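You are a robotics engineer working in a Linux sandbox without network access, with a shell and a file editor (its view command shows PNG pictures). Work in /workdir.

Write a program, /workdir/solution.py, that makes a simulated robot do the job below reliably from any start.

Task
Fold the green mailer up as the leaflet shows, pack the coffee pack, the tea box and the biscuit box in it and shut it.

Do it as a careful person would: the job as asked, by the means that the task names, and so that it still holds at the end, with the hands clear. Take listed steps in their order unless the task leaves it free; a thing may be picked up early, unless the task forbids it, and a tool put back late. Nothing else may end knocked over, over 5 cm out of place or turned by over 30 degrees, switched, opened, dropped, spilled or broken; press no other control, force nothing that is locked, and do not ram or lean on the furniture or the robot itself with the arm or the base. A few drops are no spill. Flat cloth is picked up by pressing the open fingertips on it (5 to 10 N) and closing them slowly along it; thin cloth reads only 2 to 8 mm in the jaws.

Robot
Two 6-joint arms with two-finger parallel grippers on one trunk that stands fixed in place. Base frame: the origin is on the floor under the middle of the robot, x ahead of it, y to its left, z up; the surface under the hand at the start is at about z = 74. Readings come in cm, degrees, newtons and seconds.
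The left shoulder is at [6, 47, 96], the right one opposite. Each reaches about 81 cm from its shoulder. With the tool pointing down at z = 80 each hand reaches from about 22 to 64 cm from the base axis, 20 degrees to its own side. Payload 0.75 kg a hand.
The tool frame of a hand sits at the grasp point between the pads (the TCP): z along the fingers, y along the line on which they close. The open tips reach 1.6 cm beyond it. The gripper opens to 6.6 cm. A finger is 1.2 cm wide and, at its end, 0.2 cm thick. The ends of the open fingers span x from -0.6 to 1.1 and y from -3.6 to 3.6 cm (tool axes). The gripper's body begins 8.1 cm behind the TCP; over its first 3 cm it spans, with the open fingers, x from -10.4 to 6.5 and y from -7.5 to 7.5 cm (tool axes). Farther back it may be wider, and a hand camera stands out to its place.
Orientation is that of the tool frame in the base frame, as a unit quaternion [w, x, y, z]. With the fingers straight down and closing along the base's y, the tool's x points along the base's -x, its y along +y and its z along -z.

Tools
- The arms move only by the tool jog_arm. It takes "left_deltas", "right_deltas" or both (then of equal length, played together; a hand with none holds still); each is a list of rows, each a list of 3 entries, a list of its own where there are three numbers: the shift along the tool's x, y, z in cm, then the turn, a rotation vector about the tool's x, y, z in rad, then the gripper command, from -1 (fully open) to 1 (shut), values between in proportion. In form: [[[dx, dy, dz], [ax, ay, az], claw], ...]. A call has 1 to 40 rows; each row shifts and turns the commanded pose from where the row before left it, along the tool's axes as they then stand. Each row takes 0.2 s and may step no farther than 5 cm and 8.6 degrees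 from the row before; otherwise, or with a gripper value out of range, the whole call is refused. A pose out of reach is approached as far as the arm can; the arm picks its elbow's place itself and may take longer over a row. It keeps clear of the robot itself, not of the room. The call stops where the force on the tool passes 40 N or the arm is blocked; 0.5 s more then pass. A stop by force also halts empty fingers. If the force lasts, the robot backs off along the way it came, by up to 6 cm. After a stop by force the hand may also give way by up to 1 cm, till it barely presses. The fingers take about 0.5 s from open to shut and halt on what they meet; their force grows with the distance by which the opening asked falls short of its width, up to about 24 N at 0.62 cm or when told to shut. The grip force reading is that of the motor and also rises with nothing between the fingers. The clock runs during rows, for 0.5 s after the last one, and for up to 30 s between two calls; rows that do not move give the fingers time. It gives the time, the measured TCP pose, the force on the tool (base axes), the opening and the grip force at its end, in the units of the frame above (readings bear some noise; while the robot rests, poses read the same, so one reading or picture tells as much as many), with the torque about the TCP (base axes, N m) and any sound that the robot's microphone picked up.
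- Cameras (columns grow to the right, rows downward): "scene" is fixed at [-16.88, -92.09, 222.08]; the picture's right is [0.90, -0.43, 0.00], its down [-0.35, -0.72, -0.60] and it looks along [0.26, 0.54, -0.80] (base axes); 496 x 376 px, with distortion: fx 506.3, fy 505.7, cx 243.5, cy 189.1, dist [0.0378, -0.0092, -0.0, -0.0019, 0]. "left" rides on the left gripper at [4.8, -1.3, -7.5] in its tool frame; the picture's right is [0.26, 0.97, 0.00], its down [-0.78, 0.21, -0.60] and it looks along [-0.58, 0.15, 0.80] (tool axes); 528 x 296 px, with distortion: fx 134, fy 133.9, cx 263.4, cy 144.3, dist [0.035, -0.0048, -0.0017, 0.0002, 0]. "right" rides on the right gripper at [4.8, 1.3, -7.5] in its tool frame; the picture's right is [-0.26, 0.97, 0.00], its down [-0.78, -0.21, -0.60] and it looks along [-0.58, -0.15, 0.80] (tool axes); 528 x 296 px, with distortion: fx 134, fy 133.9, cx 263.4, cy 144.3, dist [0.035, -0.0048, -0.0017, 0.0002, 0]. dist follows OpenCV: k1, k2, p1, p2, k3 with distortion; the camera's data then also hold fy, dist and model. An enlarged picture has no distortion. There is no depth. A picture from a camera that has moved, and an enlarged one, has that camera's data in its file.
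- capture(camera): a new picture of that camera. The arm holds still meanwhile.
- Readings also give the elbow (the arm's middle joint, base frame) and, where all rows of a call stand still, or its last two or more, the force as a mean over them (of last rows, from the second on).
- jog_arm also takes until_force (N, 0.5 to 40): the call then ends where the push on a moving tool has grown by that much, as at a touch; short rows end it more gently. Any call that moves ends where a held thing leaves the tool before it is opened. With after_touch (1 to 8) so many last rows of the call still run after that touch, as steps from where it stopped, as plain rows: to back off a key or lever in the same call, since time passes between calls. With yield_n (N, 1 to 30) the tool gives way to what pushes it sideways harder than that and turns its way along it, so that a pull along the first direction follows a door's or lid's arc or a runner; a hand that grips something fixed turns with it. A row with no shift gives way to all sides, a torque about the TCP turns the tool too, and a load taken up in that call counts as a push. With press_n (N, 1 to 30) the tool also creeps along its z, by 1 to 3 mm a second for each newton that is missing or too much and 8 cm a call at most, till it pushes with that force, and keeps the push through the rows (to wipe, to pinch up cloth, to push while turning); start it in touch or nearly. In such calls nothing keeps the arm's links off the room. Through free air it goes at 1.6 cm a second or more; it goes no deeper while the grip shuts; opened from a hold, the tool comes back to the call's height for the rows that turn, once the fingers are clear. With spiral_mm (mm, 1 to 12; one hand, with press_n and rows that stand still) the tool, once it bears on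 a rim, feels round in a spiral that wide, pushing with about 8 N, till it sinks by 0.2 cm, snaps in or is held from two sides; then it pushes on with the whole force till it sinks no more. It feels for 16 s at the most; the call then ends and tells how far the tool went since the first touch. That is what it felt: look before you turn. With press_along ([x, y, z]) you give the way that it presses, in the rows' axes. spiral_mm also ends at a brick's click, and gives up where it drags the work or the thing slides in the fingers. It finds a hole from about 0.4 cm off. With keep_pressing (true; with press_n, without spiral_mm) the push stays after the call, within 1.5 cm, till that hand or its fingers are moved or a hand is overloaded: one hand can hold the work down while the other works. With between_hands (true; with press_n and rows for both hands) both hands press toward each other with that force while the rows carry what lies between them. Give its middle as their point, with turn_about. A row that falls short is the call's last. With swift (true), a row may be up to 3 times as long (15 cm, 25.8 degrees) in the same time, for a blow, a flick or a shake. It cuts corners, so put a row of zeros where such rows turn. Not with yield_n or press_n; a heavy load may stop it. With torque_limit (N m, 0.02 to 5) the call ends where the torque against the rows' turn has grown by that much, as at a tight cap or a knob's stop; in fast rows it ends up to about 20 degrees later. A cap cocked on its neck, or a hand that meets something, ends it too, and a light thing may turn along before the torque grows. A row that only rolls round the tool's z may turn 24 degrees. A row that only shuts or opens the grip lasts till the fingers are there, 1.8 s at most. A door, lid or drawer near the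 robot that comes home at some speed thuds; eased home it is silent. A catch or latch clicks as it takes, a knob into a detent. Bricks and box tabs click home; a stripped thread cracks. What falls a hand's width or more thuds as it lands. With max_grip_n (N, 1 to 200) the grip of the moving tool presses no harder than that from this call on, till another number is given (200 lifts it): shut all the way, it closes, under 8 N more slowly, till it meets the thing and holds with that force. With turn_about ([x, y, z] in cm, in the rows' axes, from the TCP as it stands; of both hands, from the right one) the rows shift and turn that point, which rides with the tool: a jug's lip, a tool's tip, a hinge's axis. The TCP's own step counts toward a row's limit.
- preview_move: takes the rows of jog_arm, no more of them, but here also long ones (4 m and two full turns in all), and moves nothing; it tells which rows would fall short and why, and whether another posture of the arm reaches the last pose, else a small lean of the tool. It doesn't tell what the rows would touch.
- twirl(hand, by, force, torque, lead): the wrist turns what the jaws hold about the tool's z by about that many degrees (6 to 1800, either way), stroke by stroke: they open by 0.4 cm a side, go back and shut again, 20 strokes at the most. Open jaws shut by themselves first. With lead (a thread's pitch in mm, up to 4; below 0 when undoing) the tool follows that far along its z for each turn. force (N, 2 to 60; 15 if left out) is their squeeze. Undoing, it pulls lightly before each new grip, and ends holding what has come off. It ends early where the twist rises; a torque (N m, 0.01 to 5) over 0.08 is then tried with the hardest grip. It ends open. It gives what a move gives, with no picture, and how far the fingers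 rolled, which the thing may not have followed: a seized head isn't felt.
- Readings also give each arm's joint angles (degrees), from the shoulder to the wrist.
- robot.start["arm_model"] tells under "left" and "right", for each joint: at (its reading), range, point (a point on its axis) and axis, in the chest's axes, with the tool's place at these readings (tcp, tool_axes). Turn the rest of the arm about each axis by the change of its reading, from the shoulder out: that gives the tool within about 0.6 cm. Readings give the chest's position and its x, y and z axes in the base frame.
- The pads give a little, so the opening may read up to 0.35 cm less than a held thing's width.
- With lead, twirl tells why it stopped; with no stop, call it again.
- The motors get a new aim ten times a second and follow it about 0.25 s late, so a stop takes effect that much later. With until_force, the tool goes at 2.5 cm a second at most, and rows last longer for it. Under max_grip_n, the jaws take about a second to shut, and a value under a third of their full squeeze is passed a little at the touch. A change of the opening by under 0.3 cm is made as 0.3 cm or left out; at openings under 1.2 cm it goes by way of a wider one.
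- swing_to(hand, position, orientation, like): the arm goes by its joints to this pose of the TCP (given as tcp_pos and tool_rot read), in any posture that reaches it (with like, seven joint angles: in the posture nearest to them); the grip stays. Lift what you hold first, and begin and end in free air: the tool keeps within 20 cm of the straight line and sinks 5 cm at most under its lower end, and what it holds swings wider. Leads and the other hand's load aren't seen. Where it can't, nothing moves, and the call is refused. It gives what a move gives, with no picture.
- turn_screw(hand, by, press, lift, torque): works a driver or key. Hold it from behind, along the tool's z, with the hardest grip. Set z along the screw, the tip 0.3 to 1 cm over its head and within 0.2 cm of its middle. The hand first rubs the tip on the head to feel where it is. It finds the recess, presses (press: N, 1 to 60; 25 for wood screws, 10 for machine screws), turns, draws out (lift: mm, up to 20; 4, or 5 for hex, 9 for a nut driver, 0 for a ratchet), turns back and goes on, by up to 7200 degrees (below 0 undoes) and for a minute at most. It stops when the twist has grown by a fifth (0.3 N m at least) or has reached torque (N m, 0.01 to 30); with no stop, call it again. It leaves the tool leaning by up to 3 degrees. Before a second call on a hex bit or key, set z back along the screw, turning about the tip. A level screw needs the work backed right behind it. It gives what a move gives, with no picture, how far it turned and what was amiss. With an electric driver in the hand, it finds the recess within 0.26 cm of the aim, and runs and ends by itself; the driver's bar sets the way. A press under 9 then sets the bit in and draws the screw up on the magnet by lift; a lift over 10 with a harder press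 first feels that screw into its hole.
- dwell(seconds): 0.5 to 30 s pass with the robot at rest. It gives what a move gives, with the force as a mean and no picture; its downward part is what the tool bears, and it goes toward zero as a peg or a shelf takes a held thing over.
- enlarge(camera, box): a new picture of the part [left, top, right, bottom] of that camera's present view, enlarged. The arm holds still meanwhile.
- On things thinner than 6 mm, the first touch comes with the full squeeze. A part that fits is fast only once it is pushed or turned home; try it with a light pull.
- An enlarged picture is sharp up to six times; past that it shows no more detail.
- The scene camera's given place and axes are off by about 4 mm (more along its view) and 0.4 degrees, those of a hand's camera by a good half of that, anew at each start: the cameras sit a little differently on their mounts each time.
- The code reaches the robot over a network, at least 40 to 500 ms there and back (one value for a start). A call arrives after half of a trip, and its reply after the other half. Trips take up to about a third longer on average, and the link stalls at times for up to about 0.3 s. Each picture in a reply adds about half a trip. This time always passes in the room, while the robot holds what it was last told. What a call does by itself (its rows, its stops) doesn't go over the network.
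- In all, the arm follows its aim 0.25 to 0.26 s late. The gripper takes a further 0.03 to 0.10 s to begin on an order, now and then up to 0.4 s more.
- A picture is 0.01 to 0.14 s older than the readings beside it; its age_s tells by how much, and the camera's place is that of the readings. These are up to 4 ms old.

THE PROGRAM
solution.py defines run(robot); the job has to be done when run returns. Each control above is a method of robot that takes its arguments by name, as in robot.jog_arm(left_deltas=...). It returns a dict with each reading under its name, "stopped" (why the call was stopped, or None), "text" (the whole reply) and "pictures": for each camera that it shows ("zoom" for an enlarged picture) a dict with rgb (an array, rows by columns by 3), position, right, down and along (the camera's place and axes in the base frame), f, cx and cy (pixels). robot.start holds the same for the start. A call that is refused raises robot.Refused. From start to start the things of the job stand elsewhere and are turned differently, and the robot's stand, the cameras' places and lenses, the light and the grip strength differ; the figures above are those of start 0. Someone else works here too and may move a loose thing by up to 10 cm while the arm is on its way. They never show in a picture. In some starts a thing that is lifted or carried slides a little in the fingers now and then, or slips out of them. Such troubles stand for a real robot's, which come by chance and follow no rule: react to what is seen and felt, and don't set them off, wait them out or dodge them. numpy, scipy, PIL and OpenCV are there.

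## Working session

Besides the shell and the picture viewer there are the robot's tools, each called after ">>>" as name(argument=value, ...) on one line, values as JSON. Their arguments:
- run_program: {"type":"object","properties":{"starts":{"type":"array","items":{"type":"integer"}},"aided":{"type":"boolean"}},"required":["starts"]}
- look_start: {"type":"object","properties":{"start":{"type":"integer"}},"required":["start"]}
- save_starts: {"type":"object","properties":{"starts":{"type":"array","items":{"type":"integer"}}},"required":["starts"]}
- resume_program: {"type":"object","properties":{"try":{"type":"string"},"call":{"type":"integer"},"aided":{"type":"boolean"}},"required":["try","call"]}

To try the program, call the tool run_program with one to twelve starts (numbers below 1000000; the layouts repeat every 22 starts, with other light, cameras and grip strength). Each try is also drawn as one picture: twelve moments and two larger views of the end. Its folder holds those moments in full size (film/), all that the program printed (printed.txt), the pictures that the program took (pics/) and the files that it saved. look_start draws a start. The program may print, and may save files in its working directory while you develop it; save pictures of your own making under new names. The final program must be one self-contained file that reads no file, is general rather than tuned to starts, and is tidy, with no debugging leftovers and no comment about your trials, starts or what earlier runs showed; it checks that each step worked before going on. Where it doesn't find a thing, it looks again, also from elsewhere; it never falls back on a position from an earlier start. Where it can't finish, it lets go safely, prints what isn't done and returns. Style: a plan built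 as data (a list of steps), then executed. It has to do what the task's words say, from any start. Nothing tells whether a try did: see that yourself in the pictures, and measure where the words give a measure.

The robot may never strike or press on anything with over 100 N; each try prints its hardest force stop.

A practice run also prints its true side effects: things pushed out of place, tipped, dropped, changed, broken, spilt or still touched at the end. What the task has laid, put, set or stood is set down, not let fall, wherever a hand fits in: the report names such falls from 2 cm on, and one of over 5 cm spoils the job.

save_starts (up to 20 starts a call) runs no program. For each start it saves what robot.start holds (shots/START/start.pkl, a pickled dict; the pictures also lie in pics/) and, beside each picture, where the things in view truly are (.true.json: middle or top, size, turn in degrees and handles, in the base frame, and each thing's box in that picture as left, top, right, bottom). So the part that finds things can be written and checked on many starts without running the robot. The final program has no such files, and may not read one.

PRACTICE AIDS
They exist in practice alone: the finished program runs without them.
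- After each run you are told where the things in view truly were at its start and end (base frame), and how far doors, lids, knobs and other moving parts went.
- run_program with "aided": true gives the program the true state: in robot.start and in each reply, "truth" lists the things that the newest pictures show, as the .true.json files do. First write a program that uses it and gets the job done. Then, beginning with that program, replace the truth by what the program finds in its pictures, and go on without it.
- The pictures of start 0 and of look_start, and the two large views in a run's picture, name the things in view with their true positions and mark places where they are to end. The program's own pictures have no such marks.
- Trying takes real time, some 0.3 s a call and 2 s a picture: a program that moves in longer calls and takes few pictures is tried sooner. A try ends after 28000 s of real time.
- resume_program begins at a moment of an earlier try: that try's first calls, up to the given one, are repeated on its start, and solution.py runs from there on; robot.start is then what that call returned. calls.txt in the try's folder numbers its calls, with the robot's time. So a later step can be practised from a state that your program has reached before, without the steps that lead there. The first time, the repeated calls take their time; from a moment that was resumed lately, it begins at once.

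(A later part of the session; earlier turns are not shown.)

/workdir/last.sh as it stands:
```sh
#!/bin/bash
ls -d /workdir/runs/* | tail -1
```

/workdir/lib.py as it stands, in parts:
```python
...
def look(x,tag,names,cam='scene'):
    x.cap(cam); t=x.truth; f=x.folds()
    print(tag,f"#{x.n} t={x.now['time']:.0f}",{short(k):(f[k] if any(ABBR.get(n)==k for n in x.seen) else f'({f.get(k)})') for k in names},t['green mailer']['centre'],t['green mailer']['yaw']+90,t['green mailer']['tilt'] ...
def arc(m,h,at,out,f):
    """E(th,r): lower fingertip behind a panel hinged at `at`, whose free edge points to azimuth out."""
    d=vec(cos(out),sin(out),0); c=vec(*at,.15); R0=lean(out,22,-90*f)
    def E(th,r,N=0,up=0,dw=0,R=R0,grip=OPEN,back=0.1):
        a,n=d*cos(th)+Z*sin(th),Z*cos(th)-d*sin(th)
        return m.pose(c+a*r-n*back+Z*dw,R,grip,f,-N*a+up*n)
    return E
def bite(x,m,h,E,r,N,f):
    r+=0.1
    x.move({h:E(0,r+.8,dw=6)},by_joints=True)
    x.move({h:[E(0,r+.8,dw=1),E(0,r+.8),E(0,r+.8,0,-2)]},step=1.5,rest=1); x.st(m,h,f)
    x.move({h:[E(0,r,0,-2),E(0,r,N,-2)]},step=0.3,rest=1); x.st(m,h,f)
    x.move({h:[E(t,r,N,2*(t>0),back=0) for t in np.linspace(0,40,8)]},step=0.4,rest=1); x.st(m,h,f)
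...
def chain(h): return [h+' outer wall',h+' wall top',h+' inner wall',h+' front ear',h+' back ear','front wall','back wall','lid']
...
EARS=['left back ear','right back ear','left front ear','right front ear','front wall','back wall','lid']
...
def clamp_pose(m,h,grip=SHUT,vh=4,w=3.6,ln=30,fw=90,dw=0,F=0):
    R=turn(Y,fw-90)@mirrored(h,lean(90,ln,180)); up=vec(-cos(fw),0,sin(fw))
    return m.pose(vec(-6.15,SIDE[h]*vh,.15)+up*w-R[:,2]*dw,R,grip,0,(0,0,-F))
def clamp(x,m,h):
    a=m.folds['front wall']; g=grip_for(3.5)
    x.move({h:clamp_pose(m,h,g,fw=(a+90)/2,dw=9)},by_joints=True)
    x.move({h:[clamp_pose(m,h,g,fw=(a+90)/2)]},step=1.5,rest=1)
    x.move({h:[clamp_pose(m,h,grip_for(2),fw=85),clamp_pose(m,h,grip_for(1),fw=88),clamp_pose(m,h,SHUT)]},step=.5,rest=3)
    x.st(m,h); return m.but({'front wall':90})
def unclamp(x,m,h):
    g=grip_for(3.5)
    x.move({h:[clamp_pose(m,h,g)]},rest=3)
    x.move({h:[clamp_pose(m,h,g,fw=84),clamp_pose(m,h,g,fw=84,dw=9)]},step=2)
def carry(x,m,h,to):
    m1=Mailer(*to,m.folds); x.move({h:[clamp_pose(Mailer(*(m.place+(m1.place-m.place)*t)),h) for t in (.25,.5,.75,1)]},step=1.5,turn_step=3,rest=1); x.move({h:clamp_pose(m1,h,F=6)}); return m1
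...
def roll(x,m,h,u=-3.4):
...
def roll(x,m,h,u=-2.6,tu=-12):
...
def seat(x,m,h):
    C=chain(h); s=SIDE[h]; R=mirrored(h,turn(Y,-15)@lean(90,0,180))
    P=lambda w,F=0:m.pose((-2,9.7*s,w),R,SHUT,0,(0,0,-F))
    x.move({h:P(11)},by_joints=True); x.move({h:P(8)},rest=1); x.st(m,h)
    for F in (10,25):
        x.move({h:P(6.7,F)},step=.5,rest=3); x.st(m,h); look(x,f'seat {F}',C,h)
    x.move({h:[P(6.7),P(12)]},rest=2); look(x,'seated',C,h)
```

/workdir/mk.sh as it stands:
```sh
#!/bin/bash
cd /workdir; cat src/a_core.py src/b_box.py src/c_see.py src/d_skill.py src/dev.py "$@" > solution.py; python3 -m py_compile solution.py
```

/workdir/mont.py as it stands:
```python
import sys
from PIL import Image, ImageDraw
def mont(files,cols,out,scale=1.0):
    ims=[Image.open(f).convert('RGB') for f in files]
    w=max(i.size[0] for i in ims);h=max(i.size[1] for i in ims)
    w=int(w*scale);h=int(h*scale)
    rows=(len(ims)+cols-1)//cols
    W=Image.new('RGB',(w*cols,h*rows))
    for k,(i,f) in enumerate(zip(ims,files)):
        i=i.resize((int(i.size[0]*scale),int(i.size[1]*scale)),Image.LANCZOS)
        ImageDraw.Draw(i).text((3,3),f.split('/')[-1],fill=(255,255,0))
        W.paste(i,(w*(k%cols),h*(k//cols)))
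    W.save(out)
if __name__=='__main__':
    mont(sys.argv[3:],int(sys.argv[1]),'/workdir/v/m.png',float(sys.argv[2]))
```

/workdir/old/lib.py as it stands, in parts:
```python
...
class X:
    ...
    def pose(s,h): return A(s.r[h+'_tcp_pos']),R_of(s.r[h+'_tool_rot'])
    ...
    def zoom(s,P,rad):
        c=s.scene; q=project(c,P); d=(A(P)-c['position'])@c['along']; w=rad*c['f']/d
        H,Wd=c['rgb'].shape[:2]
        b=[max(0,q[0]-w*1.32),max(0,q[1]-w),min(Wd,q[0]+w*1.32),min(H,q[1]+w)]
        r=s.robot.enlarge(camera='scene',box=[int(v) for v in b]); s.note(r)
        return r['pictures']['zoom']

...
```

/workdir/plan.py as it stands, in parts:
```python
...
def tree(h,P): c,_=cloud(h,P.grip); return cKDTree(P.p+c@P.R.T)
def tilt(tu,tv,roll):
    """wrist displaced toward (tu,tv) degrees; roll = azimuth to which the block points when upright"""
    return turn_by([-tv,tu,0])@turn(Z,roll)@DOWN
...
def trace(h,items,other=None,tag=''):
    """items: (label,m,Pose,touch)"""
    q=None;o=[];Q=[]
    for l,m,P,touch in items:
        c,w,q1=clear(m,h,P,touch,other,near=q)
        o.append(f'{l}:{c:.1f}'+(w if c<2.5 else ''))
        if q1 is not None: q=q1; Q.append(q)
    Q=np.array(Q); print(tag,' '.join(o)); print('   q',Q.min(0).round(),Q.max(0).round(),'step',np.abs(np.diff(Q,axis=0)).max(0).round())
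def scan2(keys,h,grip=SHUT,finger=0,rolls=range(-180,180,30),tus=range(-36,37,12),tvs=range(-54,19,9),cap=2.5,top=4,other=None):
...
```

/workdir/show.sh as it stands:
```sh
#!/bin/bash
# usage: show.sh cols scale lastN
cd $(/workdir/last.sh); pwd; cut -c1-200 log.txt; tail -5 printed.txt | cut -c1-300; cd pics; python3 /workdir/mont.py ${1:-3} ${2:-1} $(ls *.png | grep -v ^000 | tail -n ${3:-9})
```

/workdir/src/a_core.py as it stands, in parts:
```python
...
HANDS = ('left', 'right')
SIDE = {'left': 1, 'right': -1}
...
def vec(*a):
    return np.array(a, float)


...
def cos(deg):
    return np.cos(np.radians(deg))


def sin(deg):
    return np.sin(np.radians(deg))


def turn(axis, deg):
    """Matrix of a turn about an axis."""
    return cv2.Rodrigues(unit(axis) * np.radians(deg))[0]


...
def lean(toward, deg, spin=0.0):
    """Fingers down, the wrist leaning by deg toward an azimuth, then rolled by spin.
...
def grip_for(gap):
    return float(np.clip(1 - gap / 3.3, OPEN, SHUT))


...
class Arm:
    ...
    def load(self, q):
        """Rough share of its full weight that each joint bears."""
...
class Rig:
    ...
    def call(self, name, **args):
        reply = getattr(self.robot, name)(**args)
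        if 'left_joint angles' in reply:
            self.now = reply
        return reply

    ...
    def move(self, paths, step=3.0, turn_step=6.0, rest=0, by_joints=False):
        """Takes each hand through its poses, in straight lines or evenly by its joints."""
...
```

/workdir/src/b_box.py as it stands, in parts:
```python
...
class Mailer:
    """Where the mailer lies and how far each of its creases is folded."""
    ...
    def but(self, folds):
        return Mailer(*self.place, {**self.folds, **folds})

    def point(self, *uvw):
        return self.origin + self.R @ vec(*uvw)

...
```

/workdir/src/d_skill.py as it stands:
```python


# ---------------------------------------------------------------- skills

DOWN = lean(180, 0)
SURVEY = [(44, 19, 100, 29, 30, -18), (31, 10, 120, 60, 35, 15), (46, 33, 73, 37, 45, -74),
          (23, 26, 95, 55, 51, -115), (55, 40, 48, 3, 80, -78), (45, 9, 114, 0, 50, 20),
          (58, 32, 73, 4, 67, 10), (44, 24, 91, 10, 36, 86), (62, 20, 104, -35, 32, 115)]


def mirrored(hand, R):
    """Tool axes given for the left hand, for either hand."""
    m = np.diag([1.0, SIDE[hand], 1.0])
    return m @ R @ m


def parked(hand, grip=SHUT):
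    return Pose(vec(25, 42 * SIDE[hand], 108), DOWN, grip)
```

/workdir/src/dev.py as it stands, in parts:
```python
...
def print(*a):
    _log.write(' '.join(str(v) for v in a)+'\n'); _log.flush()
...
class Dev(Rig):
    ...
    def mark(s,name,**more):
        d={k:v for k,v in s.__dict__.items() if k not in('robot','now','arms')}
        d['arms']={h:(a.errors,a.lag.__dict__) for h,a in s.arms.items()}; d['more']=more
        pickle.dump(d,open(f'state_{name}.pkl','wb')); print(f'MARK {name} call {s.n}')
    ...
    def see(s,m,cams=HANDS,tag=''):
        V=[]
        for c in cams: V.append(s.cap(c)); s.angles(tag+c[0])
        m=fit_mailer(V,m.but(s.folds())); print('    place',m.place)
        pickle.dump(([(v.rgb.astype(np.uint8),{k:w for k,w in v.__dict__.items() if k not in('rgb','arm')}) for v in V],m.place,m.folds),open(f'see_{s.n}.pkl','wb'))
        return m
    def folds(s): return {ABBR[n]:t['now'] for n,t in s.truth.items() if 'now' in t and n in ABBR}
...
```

View /workdir/start0/pics/000_scene.png

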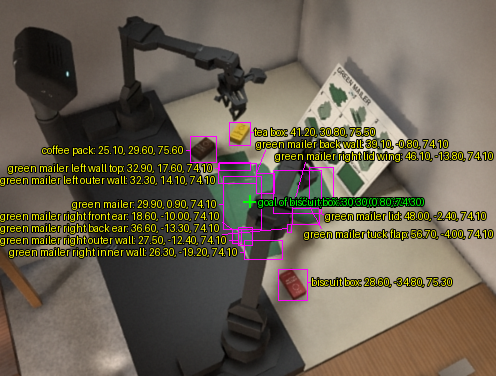

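```bash
cd /workdir && ./show.sh 3 1 9 | sed "s/'//g"; ls runs/045_start5 runs/045_start5/film; sed -n '/^def main/,$p' runs/012_start5/solution.py; sed -n '/^def main/,$p' runs/034_start5/solution.py; sed -n '/^def main/,$p' runs/039_start5/solution.py;  sed -n '/^def main/,$p' runs/040_start5/solution.py
```

```text
/workdir/runs/045_start5
 #203 l tip=[-2.44  9.21  2.08] goal=[-2.6   9.65  1.6 ] F=[ 2. -5.  3.] w=1.82
8.6 gap 1.82 25.6 #204 t=471 {LOW: 89.6, LWT: 75.2, LIW: 95.3, LFE: 89.6, LBE: 89.5, FW: 89.7, BW: 85.8, LID: (-0.7)} [41.9, -2.1, 74.1] -13.0 0
 #205 l tip=[-2.36  9.68  2.15] goal=[-2.6 10.   1.6] F=[  9. -10.  -0.] w=0.84
shut gap 0.84 30.4 #206 t=473 {LOW: 89.9, LWT: 71.2, LIW: 108.9, LFE: 89.6, LBE: 89.6, FW: 88.1, BW: 86.0, LID: (-0.7)} [41.9, -2.0, 74.2] -12.0 0
  TEXT 208 [heard: click, click]
 #208 l tip=[-2.93  9.77  1.07] goal=[-2.6 10.   1.6] F=[ 6. -8. 22.] w=0.91
down gap 0.91 8.1 #209 t=477 {LOW: 89.7, LWT: 81.6, LIW: 98.8, LFE: 89.5, LBE: 89.5, FW: 88.7, BW: 87.6, LID: (-0.7)} [41.8, -1.9, 74.2] -12.0 0
 #211 l tip=[-2.31 10.22  9.95] goal=[-2.6 10.  10. ] F=[-2.  1. -4.] w=3.0
up gap 3.0 0.0 #212 t=482 {LOW: 89.6, LWT: 81.4, LIW: 97.8, LFE: 89.5, LBE: 89.5, FW: 88.8, BW: 88.2, LID: (-0.7)} [41.7, -1.7, 74.1] -11.0 0
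 #214 l tip=[-1.92  9.78  7.87] goal=[-2.   9.7  8. ] F=[ 2. -1.  2.] w=0.0
 #215 l tip=[-2.18  9.84  6.44] goal=[-2.   9.7  6.7] F=[-1.  0. 15.] w=0.0
seat 10 #216 t=489 {LOW: 90.4, LWT: 86.2, LIW: 93.1, LFE: 90.0, LBE: 90.0, FW: 89.1, BW: 88.2, LID: (-0.5)} [41.7, -1.8, 74.1] -11.0 0
 #217 l tip=[-2.15  9.87  6.42] goal=[-2.   9.7  6.7] F=[ 5. -5. 30.] w=0.0
seat 25 #218 t=491 {LOW: 90.4, LWT: 90.4, LIW: 90.0, LFE: 90.0, LBE: 90.0, FW: 89.1, BW: 88.2, LID: (-0.5)} [41.7, -1.8, 74.1] -11.0 0
seated #220 t=494 {LOW: 89.6, LWT: 89.5, LIW: 89.8, LFE: 89.5, LBE: 89.5, FW: 89.5, BW: (88.2), LID: -0.5} [41.7, -1.8, 74.1] -11.0 0
MARK left call 220
free #225 t=507 {LBE: (89.5), RBE: (83.8), LFE: (89.5), RFE: (94.1), FW: (89.5), BW: (88.2), LID: (-0.5)} [41.7, -1.8, 74.1] -11.0 0
 #228 l tip=[-5.92  4.29  3.63] goal=[-6.15  4.    3.75] F=[-7.  5.  1.] w=0.19
    r  M=[41.7, -1.6] 12 LFE=90 FW=90 LIW=90 LWT=90 LOW=90 LBE=90 BW=88
    place [41.92 -1.9  11.73]
 #234 r tip=[ -0.04 -24.75  -0.03] goal=[  0.   -24.32   0.05] F=[ 2. -3. 10.] w=3.27
 #235 r tip=[  0.01 -23.63  -0.06] goal=[  0.   -23.52   0.05] F=[-5. -7.  9.] w=3.34
 #236 r tip=[ -0.38 -21.69   4.08] goal=[ -0.   -21.98   4.37] F=[ 1. -3. -4.] w=3.34
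bite #237 t=531 {ROW: 13.6, RWT: 11.1, RIW: 10.3, RFE: 94.1, RBE: 83.8, FW: 89.8, BW: (88.4), LID: (-0.4)} [41.7, -1.5, 74.1] 13.0 0
up #239 t=535 {ROW: 90.5, RWT: 7.8, RIW: -1.2, RFE: 94.1, RBE: 91.2, FW: 91.2, BW: (88.4), LID: (-0.4)} [41.8, -1.4, 74.4] 13.0 2
  STOP 240 stopped in row 9 (right hand): the force on the tool passed its limit at 40 N (the reading
.py", line 694, in run
    try: main(Dev(robot))
         ~~~~^^^^^^^^^^^^
  File "solution.py", line 918, in main
    sweep(x,m,h); x.mark(swept,m=m.place)
    ~~~~~^^^^^^^
  File "solution.py", line 844, in sweep
    x.move({h:[P(*p) for p in [(6.2,8.8,-2.5),(5.2,6.4,-2.5),(5.5,5.0,-2.5)]]},step=1.2,rest=1); look(x,over,C,h)
    ~~~~~~^^^^^^^^^^^^^^^^^^^^^^^^^^^^^^^^^^^^^^^^^^^^^^^^^^^^^^^^^^^^^^^^^^^^^^^^^^^^^^^^^^^^^
  File "solution.py", line 269, in move
    self.play({h: t[1:] + t[-1:] * rest for h, t in tracks.items()})
    ~~~~~~~~~^^^^^^^^^^^^^^^^^^^^^^^^^^^^^^^^^^^^^^^^^^^^^^^^^^^^^^^
  File "solution.py", line 323, in play
    raise Trouble(fan arm was stopped: {stopped})
<run_path>.Trouble: an arm was stopped: stopped in row 9 (right hand): the force on the tool passed its limit at 40 N (the readings are from after the stop); the commanded pose is now the measured one

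runs/045_start5:
calls.txt
film
film.png
log.txt
pics
printed.txt
rec.pkl
see_232.pkl
solution.py
state_left.pkl

runs/045_start5/film:
00_460s.png
01_460s.png
02_486s.png
03_486s.png
04_486s.png
05_507s.png
06_507s.png
07_535s.png
08_535s.png
09_535s.png
10_538s.png
11_538s.png
def main(x):
    print(os.getcwd(), os.path.exists('/workdir/runs/011_start5/cal.pkl'))
    for h in HANDS:
        x.swing(h,parked(h)); print(h,x.joints(h)-x.goal[h])
    x.move({h:parked(h) for h in HANDS},rest=3)
    for h in HANDS: print(h,x.joints(h)-x.goal[h])
    m,sc=find_blank([x.cap()]); print(m.place,sc); x.angles()
    V=[]
    for h in HANDS:
        for q in SURVEY:
            x.move({h:Pose(*x.arms[h].read_pose(vec(*q)),SHUT)},by_joints=True,rest=1)
            print(h,x.joints(h)-x.goal[h],x.pose(h).p-x.target(h).p,x.pose(h).p); x.learn(h); V.append(x.cap(h))
        x.move({h:parked(h)},by_joints=True,rest=1); x.learn(h)
    m,res=calibrate(x.arms,V,m); print(m.place,[(len(r),round(float(r.std()),2)) for r in res])
    for h in HANDS: print(x.arms[h].errors); print(x.arms[h].lag.gain.T)
    x.mark('cal',m=m.place)
    P=lambda m,w:{h:m.pose((0,8*SIDE[h],w),mirrored(h,lean(90,28))) for h in HANDS}
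    x.move(P(m,14),by_joints=True)
    for w in (2,0.3,0,-0.3):
        x.move(P(m,w),step=1.5,rest=1)
        for h in HANDS: x.st(m,h)
    for f in (0.25,0.5,0.75,1):
        c=Mailer(*(m.place*(1-f)+f*vec(30,-4,0)))
        x.move(P(c,-0.3),step=0.5,rest=1)
        for h in HANDS: x.st(c,h)
    x.move(P(c,10)); x.cap(); x.angles()
    x.mark('drag',m=c.place)
def main(x):
    m=Mailer(*x.load('/workdir/runs/012_start5/state_drag.pkl')['m'])
    m=ups(x,x.see(m))
    assert m.folds['back wall']>60
    m=drag(x,m,(44.5,-3,0),v=13.5,u=-1,F=8); m=x.see(m)
    x.mark('bw',m=m.place)
    m=front(x,m)
    x.mark('fw',m=m.place); look(x,'end',EARS)
def main(x):
    m=Mailer(*x.load('/workdir/runs/034_start5/state_bw.pkl')['m']); m=m.but(x.folds())
    m=x.see(m)
    m=front(x,m); assert m.folds['front wall']>55
    x.mark('fw',m=m.place); look(x,'end',EARS)
    for h in ('right','left'):
        o=OTHER[h]; s=SIDE[h]
        x.move({h:parked(h)},by_joints=True)
        m=clamp(x,m,o); m=carry(x,m,o,(42,-2,-12*s))
        x.move({h:m.pose((-3,s*19,16),mirrored(h,lean(90,15,-90)))},by_joints=True)
        m=x.see(m,[h])
        ear(x,m,h,1,158); m=m.but(x.folds()); ear(x,m,h,-1,152); m=m.but(x.folds())
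        if h=='right': unclamp(x,m,o); x.move({o:parked(o)},by_joints=True); look(x,'free',EARS,h); m=m.but(x.folds())
    x.mark('ears',m=m.place); look(x,'end',EARS)
def main(x):
    m=Mailer(*x.load('/workdir/runs/039_start5/state_fw.pkl')['m']); m=m.but(x.folds())
    for h in ('right','left'):
        o=OTHER[h]; s=SIDE[h]
        x.move({h:parked(h)},by_joints=True)
        m=clamp(x,m,o); m=carry(x,m,o,(42,-2,-12*s))
        x.move({h:m.pose((-3,s*19,16),mirrored(h,lean(90,15,-90)))},by_joints=True)
        m=x.see(m,[h])
        ear(x,m,h,1,158); m=m.but(x.folds()); ear(x,m,h,-1,152); m=m.but(x.folds())
        if h=='right': unclamp(x,m,o); x.move({o:parked(o)},by_joints=True); look(x,'free',EARS,h); m=m.but(x.folds())
    x.mark('ears',m=m.place); look(x,'end',EARS)
    x.move({h:m.pose((-3,s*19,16),mirrored(h,lean(90,15,-90)))},by_joints=True)
    m=x.see(m,[h])
    sweep(x,m,h); x.mark('swept',m=m.place)
    roll(x,m,h); x.mark('rolled',m=m.place)
```

View /workdir/runs/045_start5/film.png

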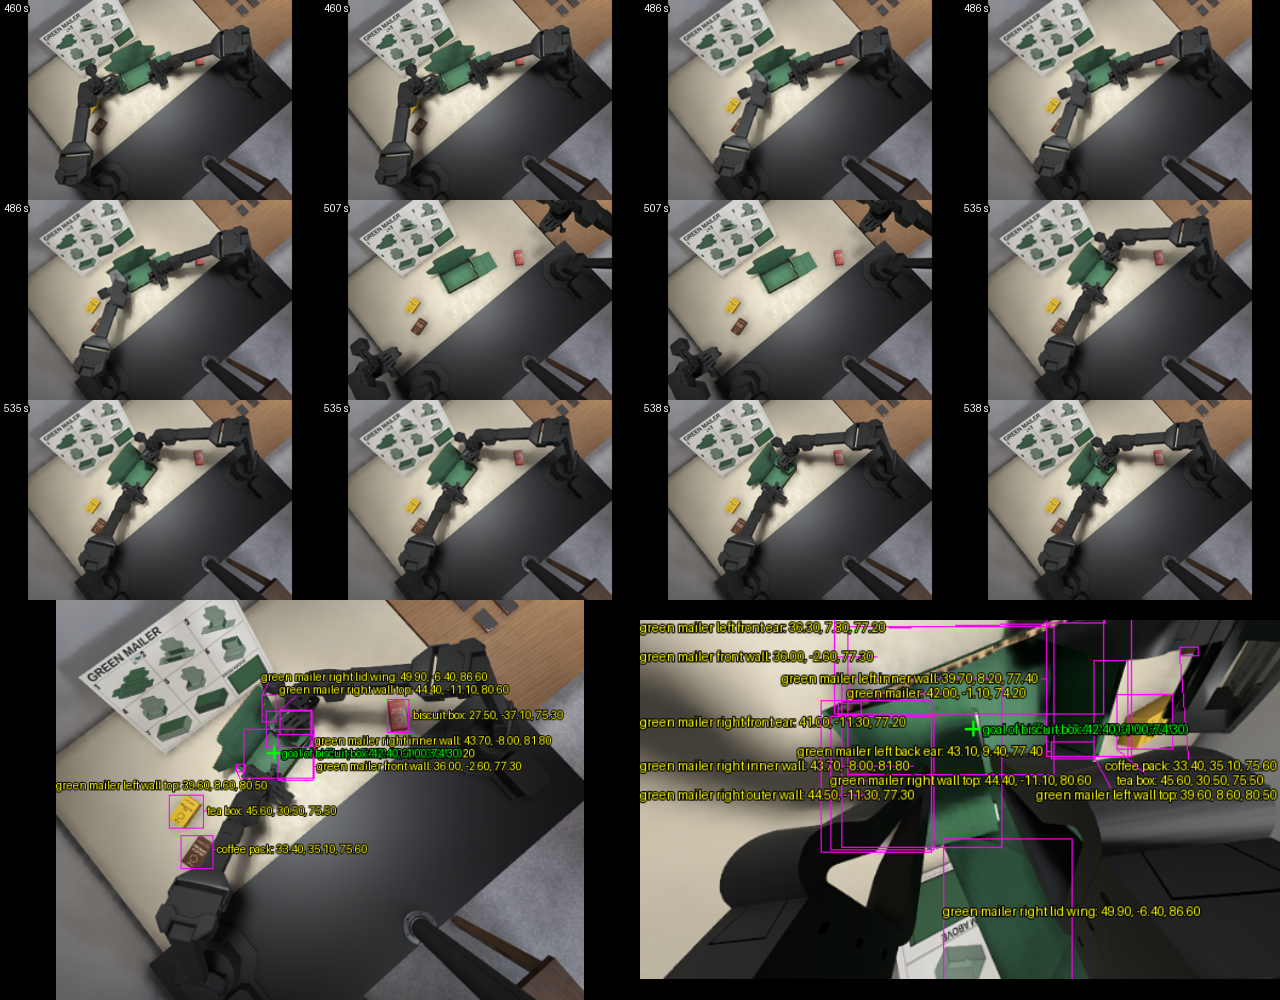

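```bash
cd /workdir && cat >> lib.py <<'EOF'


def lidpt(phi,d,v,off=0,bw=90):
    """point d along the lid, off in front of its middle plane"""
    H=vec(6.15+6.3*cos(bw),v,.15+6.3*sin(bw)); a=bw-90+phi
    return H+d*vec(-sin(a),0,cos(a))+off*vec(-cos(a),0,-sin(a))
def sweep(x,m,h,wait=6,tu=-10):
    s=SIDE[h]; C=chain(h); R=mirrored(h,turn(Y,tu)@lean(90,22,-90))
    P=lambda v,w,u=0:m.pose((u,s*v,w),R,0,s)
    E0=arc(m,h,(0,s*16.95),90*s,s); E=lambda *a,**k:E0(*a,grip=0,**k)
    bite(x,m,h,E,6.47,7,s); look(x,'bite',C,h)
    x.move({h:[P(*p) for p in [(19.5,4.4,0),(16,7,-1),(12,9.3,-1.5),(8.5,10,-2)]]},step=1.2,rest=1); look(x,'up',C,h)
    x.move({h:[P(*p) for p in [(6.2,8.8,-2),(5.2,6.4,-2),(5.5,5.0,-2)]]},step=1.2,rest=1); look(x,'over',C,h)
    x.call('dwell',seconds=wait)
    x.move({h:[P(5.2,6.4,-2),P(6.2,8.8,-2),P(8.5,10.2,-2),P(12,11,-2),P(15,14,-2)]},step=1.5,rest=1); look(x,'rest',C,h)
TRAY={**{s+' '+n:90 for s in HANDS for n in('front ear','back ear','outer wall','wall top','inner wall')},'front wall':90,'back wall':90}
EOF
cat > t1.py <<'EOF'
exec(open('/workdir/plan.py').read())
m=Mailer(42,-2,-12,TRAY); o=tree('right',clamp_pose(m,'right'))
keys=[(m.but({'lid':p}),lidpt(p,11,5,.3),['lid']) for p in (5,-25,-55)]
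scan2(keys,'left',tus=range(-60,1,12),tvs=range(0,49,12),other=o)
EOF
time python3 t1.py
```

```text
27.3 (-60, 0, -90)1.3fing+-FLAP (-60, 0, -90)1.7fing+-FLAP (-60, 0, -90)1.7fing+-FLAP
30.9 (-60, 0, -90)1.3fing+-FLAP (-60, 0, -90)1.7fing+-FLAP (-60, 0, -60)1.6fing+-FLAP
36.3 (-60, 0, -90)1.3fing+-FLAP (-60, 0, -90)1.7fing+-FLAP (-48, 0, -30)1.4fing+-FLAP
37.6 (-60, 0, 90)1.2joint (-60, 0, 120)1.4fing--FLAP (-60, 0, 120)1.6fing--FLAP
real	0m4.546s
user	0m4.521s
sys	0m0.149s
```

```bash
cd /workdir && cat > t1.py <<'EOF'
exec(open('/workdir/plan.py').read())
m=Mailer(42,-2,-12,TRAY); o=tree('right',clamp_pose(m,'right'))
for t in [(-45,20,-90),(-40,25,-90),(-45,20,-60),(-45,25,0),(-40,30,-30)]:
    trace('left',[(p,m.but({'lid':p}),m.pose(lidpt(p,11,5,.3),tilt(*t)),['lid','flap']) for p in (5,-25,-55)],o,t)
EOF
time python3 t1.py
```

```text
(-45, 20, -90) 5:1.9fing+-LW -25:2.7 -55:3.0
   q [ 45.  28.  65. -41.  18. -43.] [ 51.  47.  91. -19.  21. -16.] step [ 4. 10. 14. 15.  2. 18.]
(-40, 25, -90) 5:1.6fing+-LW -25:2.3fing+-LW -55:2.7
   q [ 42.  27.  63. -12.  16. -63.] [ 48.  47.  90.   4.  23. -43.] step [ 4. 11. 14. 11.  5. 13.]
(-45, 20, -60) 5:1.9fing+-LW -25:2.6 -55:2.7
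   q [ 44.  28.  65. -41.  18. -13.] [ 51.  47.  90. -18.  21.  14.] step [ 4. 10. 14. 15.  2. 18.]
(-45, 25, 0) 5:1.5fing+-LW -25:2.2fing+-LW -55:2.5
   q [ 43.  27.  68. -37.  11.  35.] [49. 46. 93. -5. 15. 71.] step [ 4. 10. 14. 23.  3. 25.]
(-40, 30, -30) 5:1.6fing+-LW -25:2.3fing+-LW -55:2.2fing+-LW
   q [ 40.  27.  65.   9.  11. -17.] [47. 47. 92. 20. 19. -4.] step [ 4. 11. 14.  7.  6.  9.]
real	0m0.629s
user	0m0.774s
sys	0m0.060s
```

```bash
cd /workdir && cat > e.py <<'EOF'
def main(x):
    m=Mailer(*x.load('/workdir/runs/045_start5/state_left.pkl')['m']); m=m.but(x.folds()); h='left'; o='right'
    P=lambda p,off=.3,dw=0: m.pose(lidpt(p,11,5,off)+Z*dw,tilt(-45,20,-90))
    x.move({h:m.pose((-5,12,20),tilt(-45,20,-90))},by_joints=True)
    x.move({h:[P(p) for p in (15,0,-15,-30,-45,-60)]},step=2,rest=1); look(x,'back',['lid','back wall','flap'])
    x.call('dwell',seconds=8)
    x.move({h:[P(p) for p in (-30,0,15)]},step=2)
    x.move({h:parked(h)},by_joints=True)
    unclamp(x,m,o); x.move({o:parked(o)},by_joints=True); look(x,'free',EARS); m=m.but(x.folds())
    h,o,s='right','left',-1
    m=clamp(x,m,o); m=carry(x,m,o,(42,-2,-12*s))
    x.move({h:m.pose((-3,s*19,16),mirrored(h,lean(90,15,-90)))},by_joints=True)
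    m=x.see(m,[h])
    sweep(x,m,h); x.mark('swept',m=m.place)
    roll(x,m,h,u=-2); seat(x,m,h); x.move({h:parked(h)},by_joints=True)
    m=carry(x,m,o,(42,-2,0)); unclamp(x,m,o); x.move({o:parked(o)},by_joints=True); look(x,'free',EARS)
    x.mark('tray',m=m.place); x.zoom(m.point(0,0,8),20)
EOF
./mk.sh lib.py e.py
```

```text
(no output)
```

>>> resume_program(try="045_start5", call=220, aided=true)

```text
start 5: the program ran to its end; ended at 617 s after 56 calls; force stops 1, the hardest at 40 N; side effects: none; picture: runs/046_start5/film.png
truly, at the start (base frame, cm): green mailer middle [28.8, 5.4, 74.1], turned -80.0 degrees; coffee pack middle [33.4, 35.1, 75.6], turned -163.0 degrees; green mailer inside top [29.2, 5.5, 74.3], turned -80.0 degrees; tea box middle [45.6, 30.5, 75.5], turned -164.0 degrees; biscuit box middle [27.5, -37.1, 75.3], turned -123.0 degrees; green mailer right outer wall middle [31.1, -7.9, 74.1], turned to 0.0 degrees (shut 90.0, open 0.0); green mailer right back ear middle [40.0, -5.6, 74.1], turned to 0.0 degrees (shut 90.0, open 0.0); green mailer right wall top middle [31.7, -11.3, 74.1], turned to 0.0 degrees (shut 90.0, open 0.0); green mailer right inner wall middle [32.3, -14.7, 74.1], turned to 0.0 degrees (shut 90.0, open 0.0); green mailer right front ear middle [22.0, -8.7, 74.1], turned to -0.0 degrees (shut 90.0, open 0.0); green mailer back wall middle [38.0, 7.0, 74.1], turned to -0.0 degrees (shut 90.0, open 0.0); green mailer right lid wing middle [49.1, -2.8, 74.1], turned to 0.0 degrees (shut 90.0, open 0.0); green mailer front wall middle [19.7, 3.9, 74.1], turned to 0.0 degrees (shut 90.0, open 0.0); green mailer left back ear middle [35.7, 19.5, 74.1], turned to 0.0 degrees (shut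 90.0, open 0.0); green mailer lid middle [47.0, 8.5, 74.1], turned to -0.0 degrees (shut 90.0, open 0.0); green mailer left inner wall middle [25.4, 25.5, 74.1], turned to 0.0 degrees (shut 90.0, open 0.0)
truly, at the end (base frame, cm): green mailer middle [41.9, -1.6, 74.1], turned -90.0 degrees; coffee pack middle [33.4, 35.1, 75.6], turned -163.0 degrees; green mailer inside top [42.3, -1.6, 74.3], turned -90.0 degrees; tea box middle [45.6, 30.5, 75.5], turned -164.0 degrees; biscuit box middle [27.5, -37.1, 75.3], turned -123.0 degrees; green mailer right wall top middle [42.0, -11.7, 80.5], turned to 80.7 degrees (shut 90.0, open 0.0)
truly, parts that move: green mailer right outer wall turns from 90 (shut) to 0 (open) degrees: 0 at the start, 0 to 90.4 on the way, 89.6 at the end; green mailer right back ear turns from 90 (shut) to 0 (open) degrees: 0 at the start, 0 to 90 on the way, 89.5 at the end; green mailer right wall top turns from 90 (shut) to 0 (open) degrees: 0 at the start, 0 to 99.3 on the way, 80.7 at the end; green mailer right inner wall turns from 90 (shut) to 0 (open) degrees: 0 at the start, -0.1 to 109.3 on the way, 98.5 at the end; green mailer right front ear turns from 90 (shut) to 0 (open) degrees: -0 at the start, -0 to 94.2 on the way, 89.6 at the end; green mailer back wall turns from 90 (shut) to 0 (open) degrees: -0 at the start, -0 to 89.3 on the way, 89.3 at the end; green mailer right lid wing turns from 90 (shut) to 0 (open) degrees: 0 at the start, 0 to 16 on the way, 16 at the end; green mailer front wall turns from 90 (shut) to 0 (open) degrees: 0 at the start, 0 to 89.9 on the way, 89.8 at the end
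```

```bash
cd /workdir && ./show.sh 3 1 6 | sed "s/'//g"
```

```text
/workdir/runs/046_start5
back #223 t=505 {LID: -53.2, BW: 84.3, FLAP: -0.4} [41.7, -1.8, 74.1] -11.0 0
free #230 t=529 {LBE: (89.5), RBE: (83.8), LFE: (89.5), RFE: (94.1), FW: (89.5), BW: (87.8), LID: (-30.6)} [41.7, -1.8, 74.1] -11.0 0
 #233 l tip=[-5.94  4.    3.5 ] goal=[-6.15  4.    3.75] F=[-8.  4.  1.] w=0.19
    r  M=[41.6, -1.3] 12 FW=90 LFE=90 LIW=90 LWT=89 LOW=90 LBE=90 BW=88
    place [42.28 -1.61 10.08]
 #239 r tip=[ -0.16 -24.64  -0.1 ] goal=[  0.   -24.32   0.05] F=[-2. -3.  9.] w=3.31
 #240 r tip=[  0.05 -23.42  -0.06] goal=[  0.   -23.52   0.05] F=[-2. -7.  6.] w=3.34
 #241 r tip=[ -0.37 -21.74   4.02] goal=[  0.   -21.98   4.37] F=[-2. -5. -3.] w=3.34
bite #242 t=554 {ROW: 13.2, RWT: 11.0, RIW: 10.2, RFE: 94.1, RBE: 83.8, FW: 89.8, BW: 88.0, LID: (-30.2)} [41.6, -1.3, 74.1] 12.0 0
up #244 t=558 {ROW: 90.4, RWT: 19.6, RIW: 5.2, RFE: 94.1, RBE: 90.0, FW: 89.9, BW: (88.0), LID: (-30.2)} [41.6, -1.3, 74.1] 12.0 0
over #246 t=560 {ROW: 90.4, RWT: 98.7, RIW: 10.5, RFE: 94.1, RBE: 90.0, FW: 89.9, BW: 88.0, LID: -30.1} [41.6, -1.2, 74.1] 12.0 0
rest #249 t=570 {ROW: 51.0, RWT: 57.6, RIW: 1.8, RFE: 92.6, RBE: (85.4), FW: 89.9, BW: 88.0, LID: (-30.1)} [41.6, -1.3, 74.1] 12.0 0
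MARK swept call 249
 #251 r tip=[-1.81 -9.46  2.06] goal=[-2.   -9.65  1.6 ] F=[ 4.  6. -2.] w=2.13
8.6 gap 2.13 15.2 #252 t=580 {ROW: 89.0, RWT: 90.0, RIW: 74.0, RFE: 89.5, RBE: 89.5, FW: 89.9, BW: 88.1, LID: (-30.1)} [41.7, -1.2, 74.1] 13.0 0
 #253 r tip=[ -1.74 -10.04   2.19] goal=[ -2.  -10.    1.6] F=[3. 4. 0.] w=0.87
shut gap 0.87 15.2 #254 t=582 {ROW: 90.0, RWT: 70.8, RIW: 109.3, RFE: 89.6, RBE: 89.6, FW: 89.9, BW: 88.1, LID: (-30.1)} [41.7, -1.2, 74.2] 13.0 0
  TEXT 256 [heard: click, click]
 #256 r tip=[ -1.97 -10.11   1.68] goal=[ -2.  -10.    1.6] F=[ 9.  9. 20.] w=0.87
down gap 0.87 16.2 #257 t=586 {ROW: 89.7, RWT: 80.5, RIW: 99.8, RFE: 89.6, RBE: 89.6, FW: 89.9, BW: 88.7, LID: (-30.1)} [41.6, -1.3, 74.1] 12.0 0
  STOP 258 stopped in row 1 (right hand): the force on the tool passed its limit at 40 N (the reading
 #259 r tip=[-1.34 -9.46 12.6 ] goal=[ -2. -10.  10.] F=[-1. -0. -4.] w=3.04
up gap 3.04 0.1 #260 t=590 {ROW: 89.6, RWT: 80.7, RIW: 98.6, RFE: 89.5, RBE: 89.5, FW: 89.7, BW: 89.2, LID: (-30.1)} [41.6, -1.4, 74.2] 12.0 0
 #262 r tip=[-1.27 -8.89 10.85] goal=[-2.  -9.7  8. ] F=[1. 1. 3.] w=0.0
 #263 r tip=[-1.66 -9.12  8.41] goal=[-2.  -9.7  6.7] F=[1. 1. 3.] w=0.0
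seat 10 #264 t=597 {ROW: 89.6, RWT: 80.7, RIW: 98.5, RFE: 89.6, RBE: 89.5, FW: 89.8, BW: 89.2, LID: (-30.1)} [41.6, -1.4, 74.2] 12.0 0
 #265 r tip=[-2.32 -9.73  6.62] goal=[-2.  -9.7  6.7] F=[2. 2. 4.] w=0.0
seat 25 #266 t=599 {ROW: 89.6, RWT: 80.7, RIW: 98.5, RFE: 89.6, RBE: 89.5, FW: 89.8, BW: 89.2, LID: (-30.1)} [41.5, -1.4, 74.2] 12.0 0
seated #268 t=602 {ROW: 89.6, RWT: 80.7, RIW: 98.5, RFE: 89.6, RBE: 89.5, FW: 89.8, BW: 89.3, LID: (-30.1)} [41.5, -1.4, 74.2] 12.0 0
free #275 t=617 {LBE: (89.5), RBE: (89.5), LFE: (89.5), RFE: (89.6), FW: (89.8), BW: (89.3), LID: (-28.9)} [41.9, -1.6, 74.1] 0.0 0
MARK tray call 275
```

```bash
cd /workdir && python3 - <<'EOF'
import json,glob
for s in range(20):
    T={}
    for f in glob.glob(f'shots/{s}/pics/*.true.json'):
        d=json.load(open(f)); d=d if isinstance(d,list) else d.get('things',d)
        for t in d: T[t['name']]=t
    if s==5: print(T['coffee pack'])
    c=json.load(open(glob.glob(f'shots/{s}/pics/*scene.json')[0]))
    print(s,'M',T['green mailer']['centre'][:2],T['green mailer']['yaw']+90,*[(n[0],*T[n]['centre'][:2],T[n]['yaw']) for n in ('coffee pack','tea box','biscuit box') if n in T],'cam',[round(v) for v in c['position']], [n for n in T if not n.startswith(('green','coffee','tea','bisc','goal'))])
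EOF
```

```text
0 M [29.9, 0.9] -10.0 ('c', 25.1, 29.6, 113.0) ('t', 41.2, 30.8, 127.0) ('b', 28.6, -34.8, 3.0) cam [-17, -92, 222] []
1 M [34.7, -2.2] -21.0 ('c', 42.4, 42.9, -16.0) ('t', 48.9, 25.9, -111.0) ('b', 29.5, -35.9, 163.0) cam [28, -75, 147] []
2 M [29.8, 2.7] -28.0 ('c', 23.4, 33.0, 137.0) ('t', 48.6, 33.1, -95.0) ('b', 48.1, -32.5, 161.0) cam [-29, -55, 190] []
3 M [23.7, 0.2] 5.0 ('c', 29.1, 36.5, -63.0) ('t', 52.2, 27.9, -49.0) ('b', 42.7, -30.3, 104.0) cam [17, -47, 165] []
4 M [29.8, 0.0] 5.0 ('c', 29.4, 33.6, -122.0) ('t', 55.0, 29.3, -99.0) ('b', 21.9, -35.0, 107.0) cam [13, -68, 156] ['long wide pane']
{'name': 'coffee pack', 'centre': [33.4, 35.1, 75.6], 'size': [5.2, 8.8, 3.2], 'yaw': -163.0, 'tilt': 0, 'foot_top_z': [74.0, 77.2], 'box': [270, 39, 312, 71]}
5 M [28.8, 5.4] 10.0 ('c', 33.4, 35.1, -163.0) ('t', 45.6, 30.5, -164.0) ('b', 27.5, -37.1, -123.0) cam [14, 6, 182] []
6 M [32.0, 2.1] 5.0 ('c', 24.9, 37.5, 31.0) ('t', 43.1, 31.2, -96.0) ('b', 25.5, -30.2, 51.0) cam [-38, -126, 172] []
7 M [28.0, 6.8] -12.0 ('c', 33.1, 40.1, 173.0) ('t', 46.6, 24.3, -134.0) ('b', 42.5, -36.4, -155.0) cam [18, -78, 135] []
8 M [30.4, 6.4] 19.0 ('c', 23.3, 40.5, 10.0) ('t', 40.0, 36.5, -162.0) ('b', 50.7, -34.4, 173.0) cam [-32, -64, 184] []
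9 M [32.1, 9.2] -27.0 ('c', 30.6, 45.2, 71.0) ('t', 50.5, 34.3, -74.0) ('b', 43.6, -33.0, 13.0) cam [-11, -57, 196] []
10 M [29.0, -3.1] 32.0 ('c', 51.9, 28.5, -131.0) ('t', 31.9, 34.9, 66.0) ('b', 34.1, -31.9, 34.0) cam [22, 5, 177] []
11 M [31.4, 1.1] -12.0 ('c', 29.2, 32.3, -63.0) ('t', 51.2, 23.2, 84.0) ('b', 38.4, -30.5, -126.0) cam [21, -70, 144] []
12 M [29.2, 3.6] -20.0 ('c', 31.8, 43.9, 153.0) ('t', 24.5, 32.8, -99.0) ('b', 28.6, -31.0, -78.0) cam [-20, -62, 187] []
13 M [26.7, 2.2] -6.0 ('c', 22.6, 34.0, -172.0) ('t', 56.1, 26.0, -170.0) ('b', 35.8, -34.2, 124.0) cam [-15, -60, 195] []
14 M [23.4, 2.0] 3.0 ('c', 27.8, 34.9, -55.0) ('t', 50.0, 24.1, -42.0) ('b', 35.2, -31.9, -60.0) cam [-38, -77, 217] []
15 M [29.6, 1.2] 1.0 ('c', 29.1, 33.3, 150.0) ('t', 43.7, 31.6, -93.0) ('b', 41.7, -30.3, -145.0) cam [20, -69, 149] []
16 M [34.0, 9.1] 8.0 ('c', 54.4, 32.6, -35.0) ('t', 37.3, 47.6, -147.0) ('b', 49.1, -30.5, 145.0) cam [24, -62, 152] []
17 M [33.9, 3.7] 36.0 ('c', 33.8, 44.2, 26.0) ('t', 34.6, 33.2, -93.0) ('b', 24.6, -39.2, 66.0) cam [17, -79, 142] []
18 M [33.8, -3.8] -28.0 ('c', 21.8, 31.3, -8.0) ('t', 41.9, 29.5, 116.0) ('b', 41.2, -31.8, 48.0) cam [13, -76, 141] []
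19 M [32.6, 5.3] -1.0 ('c', 50.0, 27.7, 28.0) ('t', 35.7, 44.2, -127.0) ('b', 29.7, -29.8, 4.0) cam [-33, -74, 222] []
```

```bash
cd /workdir && cat >> lib.py <<'EOF'
def flappt(phi,th,r,v,off=0):
    a=phi+th
    return lidpt(phi,11.97,v)+r*vec(-sin(a),0,cos(a))+off*vec(-cos(a),0,-sin(a))
def flapfork(m,h,phi,th,g=0.75,v=7,r=3.0,flip=0):
    s=SIDE[h]; a=phi+th; z=-s*Y; xx=vec(-sin(a),0,cos(a))*(-1 if flip else 1)
    return m.pose(flappt(phi,th,r,s*v),np.column_stack([xx,np.cross(z,xx),z]),g)
def wingpt(h,phi,psi,d=7.5,r=3.5,gap=.25):
    s=SIDE[h]
    return lidpt(phi,d,s*(9.18+r*cos(psi)+gap*sin(psi)),r*sin(psi)-gap*cos(psi))
EOF
cat > t1.py <<'EOF'
exec(open('/workdir/plan.py').read())
m=Mailer(38,0,0,TRAY)
for flip in (0,1):
    trace('left',[(th,m.but({'lid':p,'flap':th}),flapfork(m,'left',p,th,flip=flip),['flap']) for p,th in ((-30,0),(-25,30),(-20,60),(-20,90),(-20,110))],None,flip)
K=[(-30,-10),(-25,25),(-15,60),(0,100),(20,100),(45,100)]
keys=[(m.but({'lid':p,'flap':58,'left wing':max(w,0),'right wing':max(w,0)}),wingpt('left',p,w),['left wing']) for p,w in K]
scan2(keys,'left',tus=range(-12,37,12),tvs=range(27,60,9))
EOF
time python3 t1.py
```

```text
0 0:1.2fing--LID 30:1.1fing--LID 60:-9.0reach 90:-9.0reach 110:-9.0reach
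   q [  22.   42.   83.  -76.  -73. -140.] [  23.   47.   90.  -74.  -73. -101.] step [ 1.  5.  7.  2.  0. 38.]
1 0:1.2cam-LW 30:1.2cam-LW 60:1.2cam-LW 90:0.4fing--LW 110:-0.1fing--LW
   q [ 22.  39.  82. -76. -74. -53.] [ 25.  46. 100. -70. -73.  79.] step [ 1.  5.  8.  2.  1. 39.]
23.6 (0, 54, 150)4.1 (0, 54, 150)4.0 (0, 54, 150)3.8 (0, 54, 150)2.3fing--LID (0, 54, 150)1.9fing+-LID (12, 54, 120)1.2fing+-LID
31.2 (0, 54, 60)3.9 (0, 54, 60)4.1 (0, 54, 60)4.0 (0, 54, 60)2.3fing--LID (0, 54, 60)1.7fing--LID (12, 54, 30)1.0fing--LID
33.4 (0, 54, 150)4.1 (0, 54, 150)4.0 (0, 54, 150)3.8 (0, 54, 150)2.3fing--LID (0, 54, 150)1.9fing+-LID (12, 54, 150)0.8fing+-LID
35.2 (-12, 45, 120)3.7 (-12, 45, 120)4.0 (-12, 45, 120)3.9 (-12, 45, 120)2.5fing--LID (-12, 45, 120)1.8fing+-FLAP (12, 54, 90)0.9fing--LID
real	0m8.223s
user	0m8.210s
sys	0m0.108s
```

```bash
cd /workdir && cat > t1.py <<'EOF'
exec(open('/workdir/plan.py').read())
m=Mailer(38,0,0,{**TRAY,'left wing':88,'right wing':88})
K=[(42,58),(45,80),(50,105),(62,112),(74,108)]
keys=[(m.but({'lid':p,'flap':t}),flappt(p,t,2.3,2.5,-.25),['flap']) for p,t in K]
scan2(keys,'left',tus=range(-48,1,12),tvs=range(0,49,12))
o=tree('left',m.pose(flappt(70,110,2.3,2.5,-.25),tilt(-36,24,-90)))
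keys=[(m.but({'lid':p,'flap':t}),lidpt(p,9.5,-1.5,-.25),['lid']) for p,t in [(62,112),(75,108),(90,90)]]
scan2(keys,'right',tus=range(-24,37,12),tvs=range(-48,1,12),other=o)
m=Mailer(36,0,0,{**TRAY,'lid':-29,'right wing':16})
for h,v,w,g in (('left',3.8,1.0,grip_for(5.6)),('right',-3.8,1.0,grip_for(5.4)),('left',0,2.0,grip_for(5.8))):
  for u in (0,-0.6):
    trace(h,[(dw,m,m.pose((u,v,w+dw),tilt(0,0,180),g),[]) for dw in (0,3,6,9)],None,(h,v,u))
keys=[(m,vec(0,v,1.2),[]) for v in (0,3.6)]
for h in HANDS: scan2(keys,h,tus=range(-24,13,12),tvs=range(-36,37,12))
EOF
time python3 t1.py
```

```text
72.6 (-48, 0, 0)2.8 (-48, 0, 0)2.6 (-48, 0, 0)1.7fing+-LID (-48, 0, 0)0.9fing+-LID (-48, 0, 30)0.5fing--LID
77.8 (-48, 0, -90)3.0 (-48, 0, -90)3.0 (-48, 0, -90)2.0fing+-LID (-36, 0, -90)0.7fing+-LID (-36, 0, -90)0.4fing+-LID
85.1 (-48, 12, 90)3.0 (-48, 12, 90)2.8 (-48, 0, 90)2.0fing--LID (-36, 12, 90)0.6fing--LID (-36, 0, 90)0.4fing--LID
85.7 (-48, 0, 0)2.8 (-48, 0, 0)2.6 (-48, 0, 0)1.7fing+-LID (-48, 0, 0)0.9fing+-LID (-48, 0, 0)0.2cam-plate
0.2 (36, -24, 0)2.4fing--FLAP (36, -24, 0)2.5fing+-other (36, -24, 0)2.4fing+-other
0.7 (36, -24, 30)2.6 (36, -24, 30)2.6 (24, -24, 30)2.5
0.8 (36, -24, 120)2.7 (36, -24, 120)2.3fing--other (36, -24, 120)2.3fing+-other
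1.1 (36, -24, -90)2.4fing--FLAP (36, -24, -90)2.3fing--other (36, -24, -90)2.3fing--other
('left', 3.8, 0) 0:0.3fing--LIW 3:1.4fing--LIW 6:3.2 9:5.5
   q [  55.   40.   68.    0.   60. -125.] [  55.   48.   71.    0.   72. -125.] step [0. 3. 2. 0. 4. 0.]
('left', 3.8, -0.6) 0:0.3fing--LIW 3:1.4fing--LIW 6:3.2 9:5.5
   q [  56.   40.   69.    0.   60. -124.] [  56.   48.   73.    0.   71. -124.] step [0. 3. 2. 0. 4. 0.]
('right', -3.8, 0) 0:0.4fing+-RIW 3:1.5fing+-RIW 6:3.2 9:5.5
   q [  55.   40.   68.    0.   60. -125.] [  55.   48.   71.    0.   72. -125.] step [0. 3. 2. 0. 4. 0.]
('right', -3.8, -0.6) 0:0.4fing+-RIW 3:1.5fing+-RIW 6:3.2 9:5.6
   q [  56.   40.   69.    0.   60. -124.] [  56.   48.   73.    0.   71. -124.] step [0. 3. 2. 0. 4. 0.]
('left', 0, 0) 0:1.9cam-LID 3:3.3 6:3.8 9:4.1
   q [  58.   47.   53.    0.   68. -122.] [  58.   54.   58.    0.   80. -122.] step [0. 3. 3. 0. 4. 0.]
('left', 0, -0.6) 0:2.4cam-LID 3:3.5 6:3.9 9:4.3
   q [  58.   46.   54.    0.   67. -122.] [  58.   53.   59.    0.   79. -122.] step [0. 3. 2. 0. 4. 0.]
1.1 (0, 0, -150)2.3cam-LID (0, 0, -150)2.3cam-LID
2.1 (-12, 0, 90)2.2fing+-FW (-12, 0, 90)2.2fing+-FW
2.1 (-12, 0, -90)2.2fing--FW (-12, 0, -90)2.2fing--FW
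8.9 (0, 0, -150)2.3cam-LID (-12, 0, -180)1.7fing+-FW
2.5 (-12, 0, -90)2.2fing--FW (-12, 0, -90)2.1joint
2.8 (-12, 0, 90)2.2fing+-FW (-12, -12, 90)2.1fing+-FW
5.2 (0, 0, 150)2.3cam-LID (0, -12, 150)1.8cam-LID
8.3 (0, 0, 150)2.3cam-LID (-12, 0, -180)1.7fing+-FW
real	0m25.264s
user	0m25.380s
sys	0m0.080s
```

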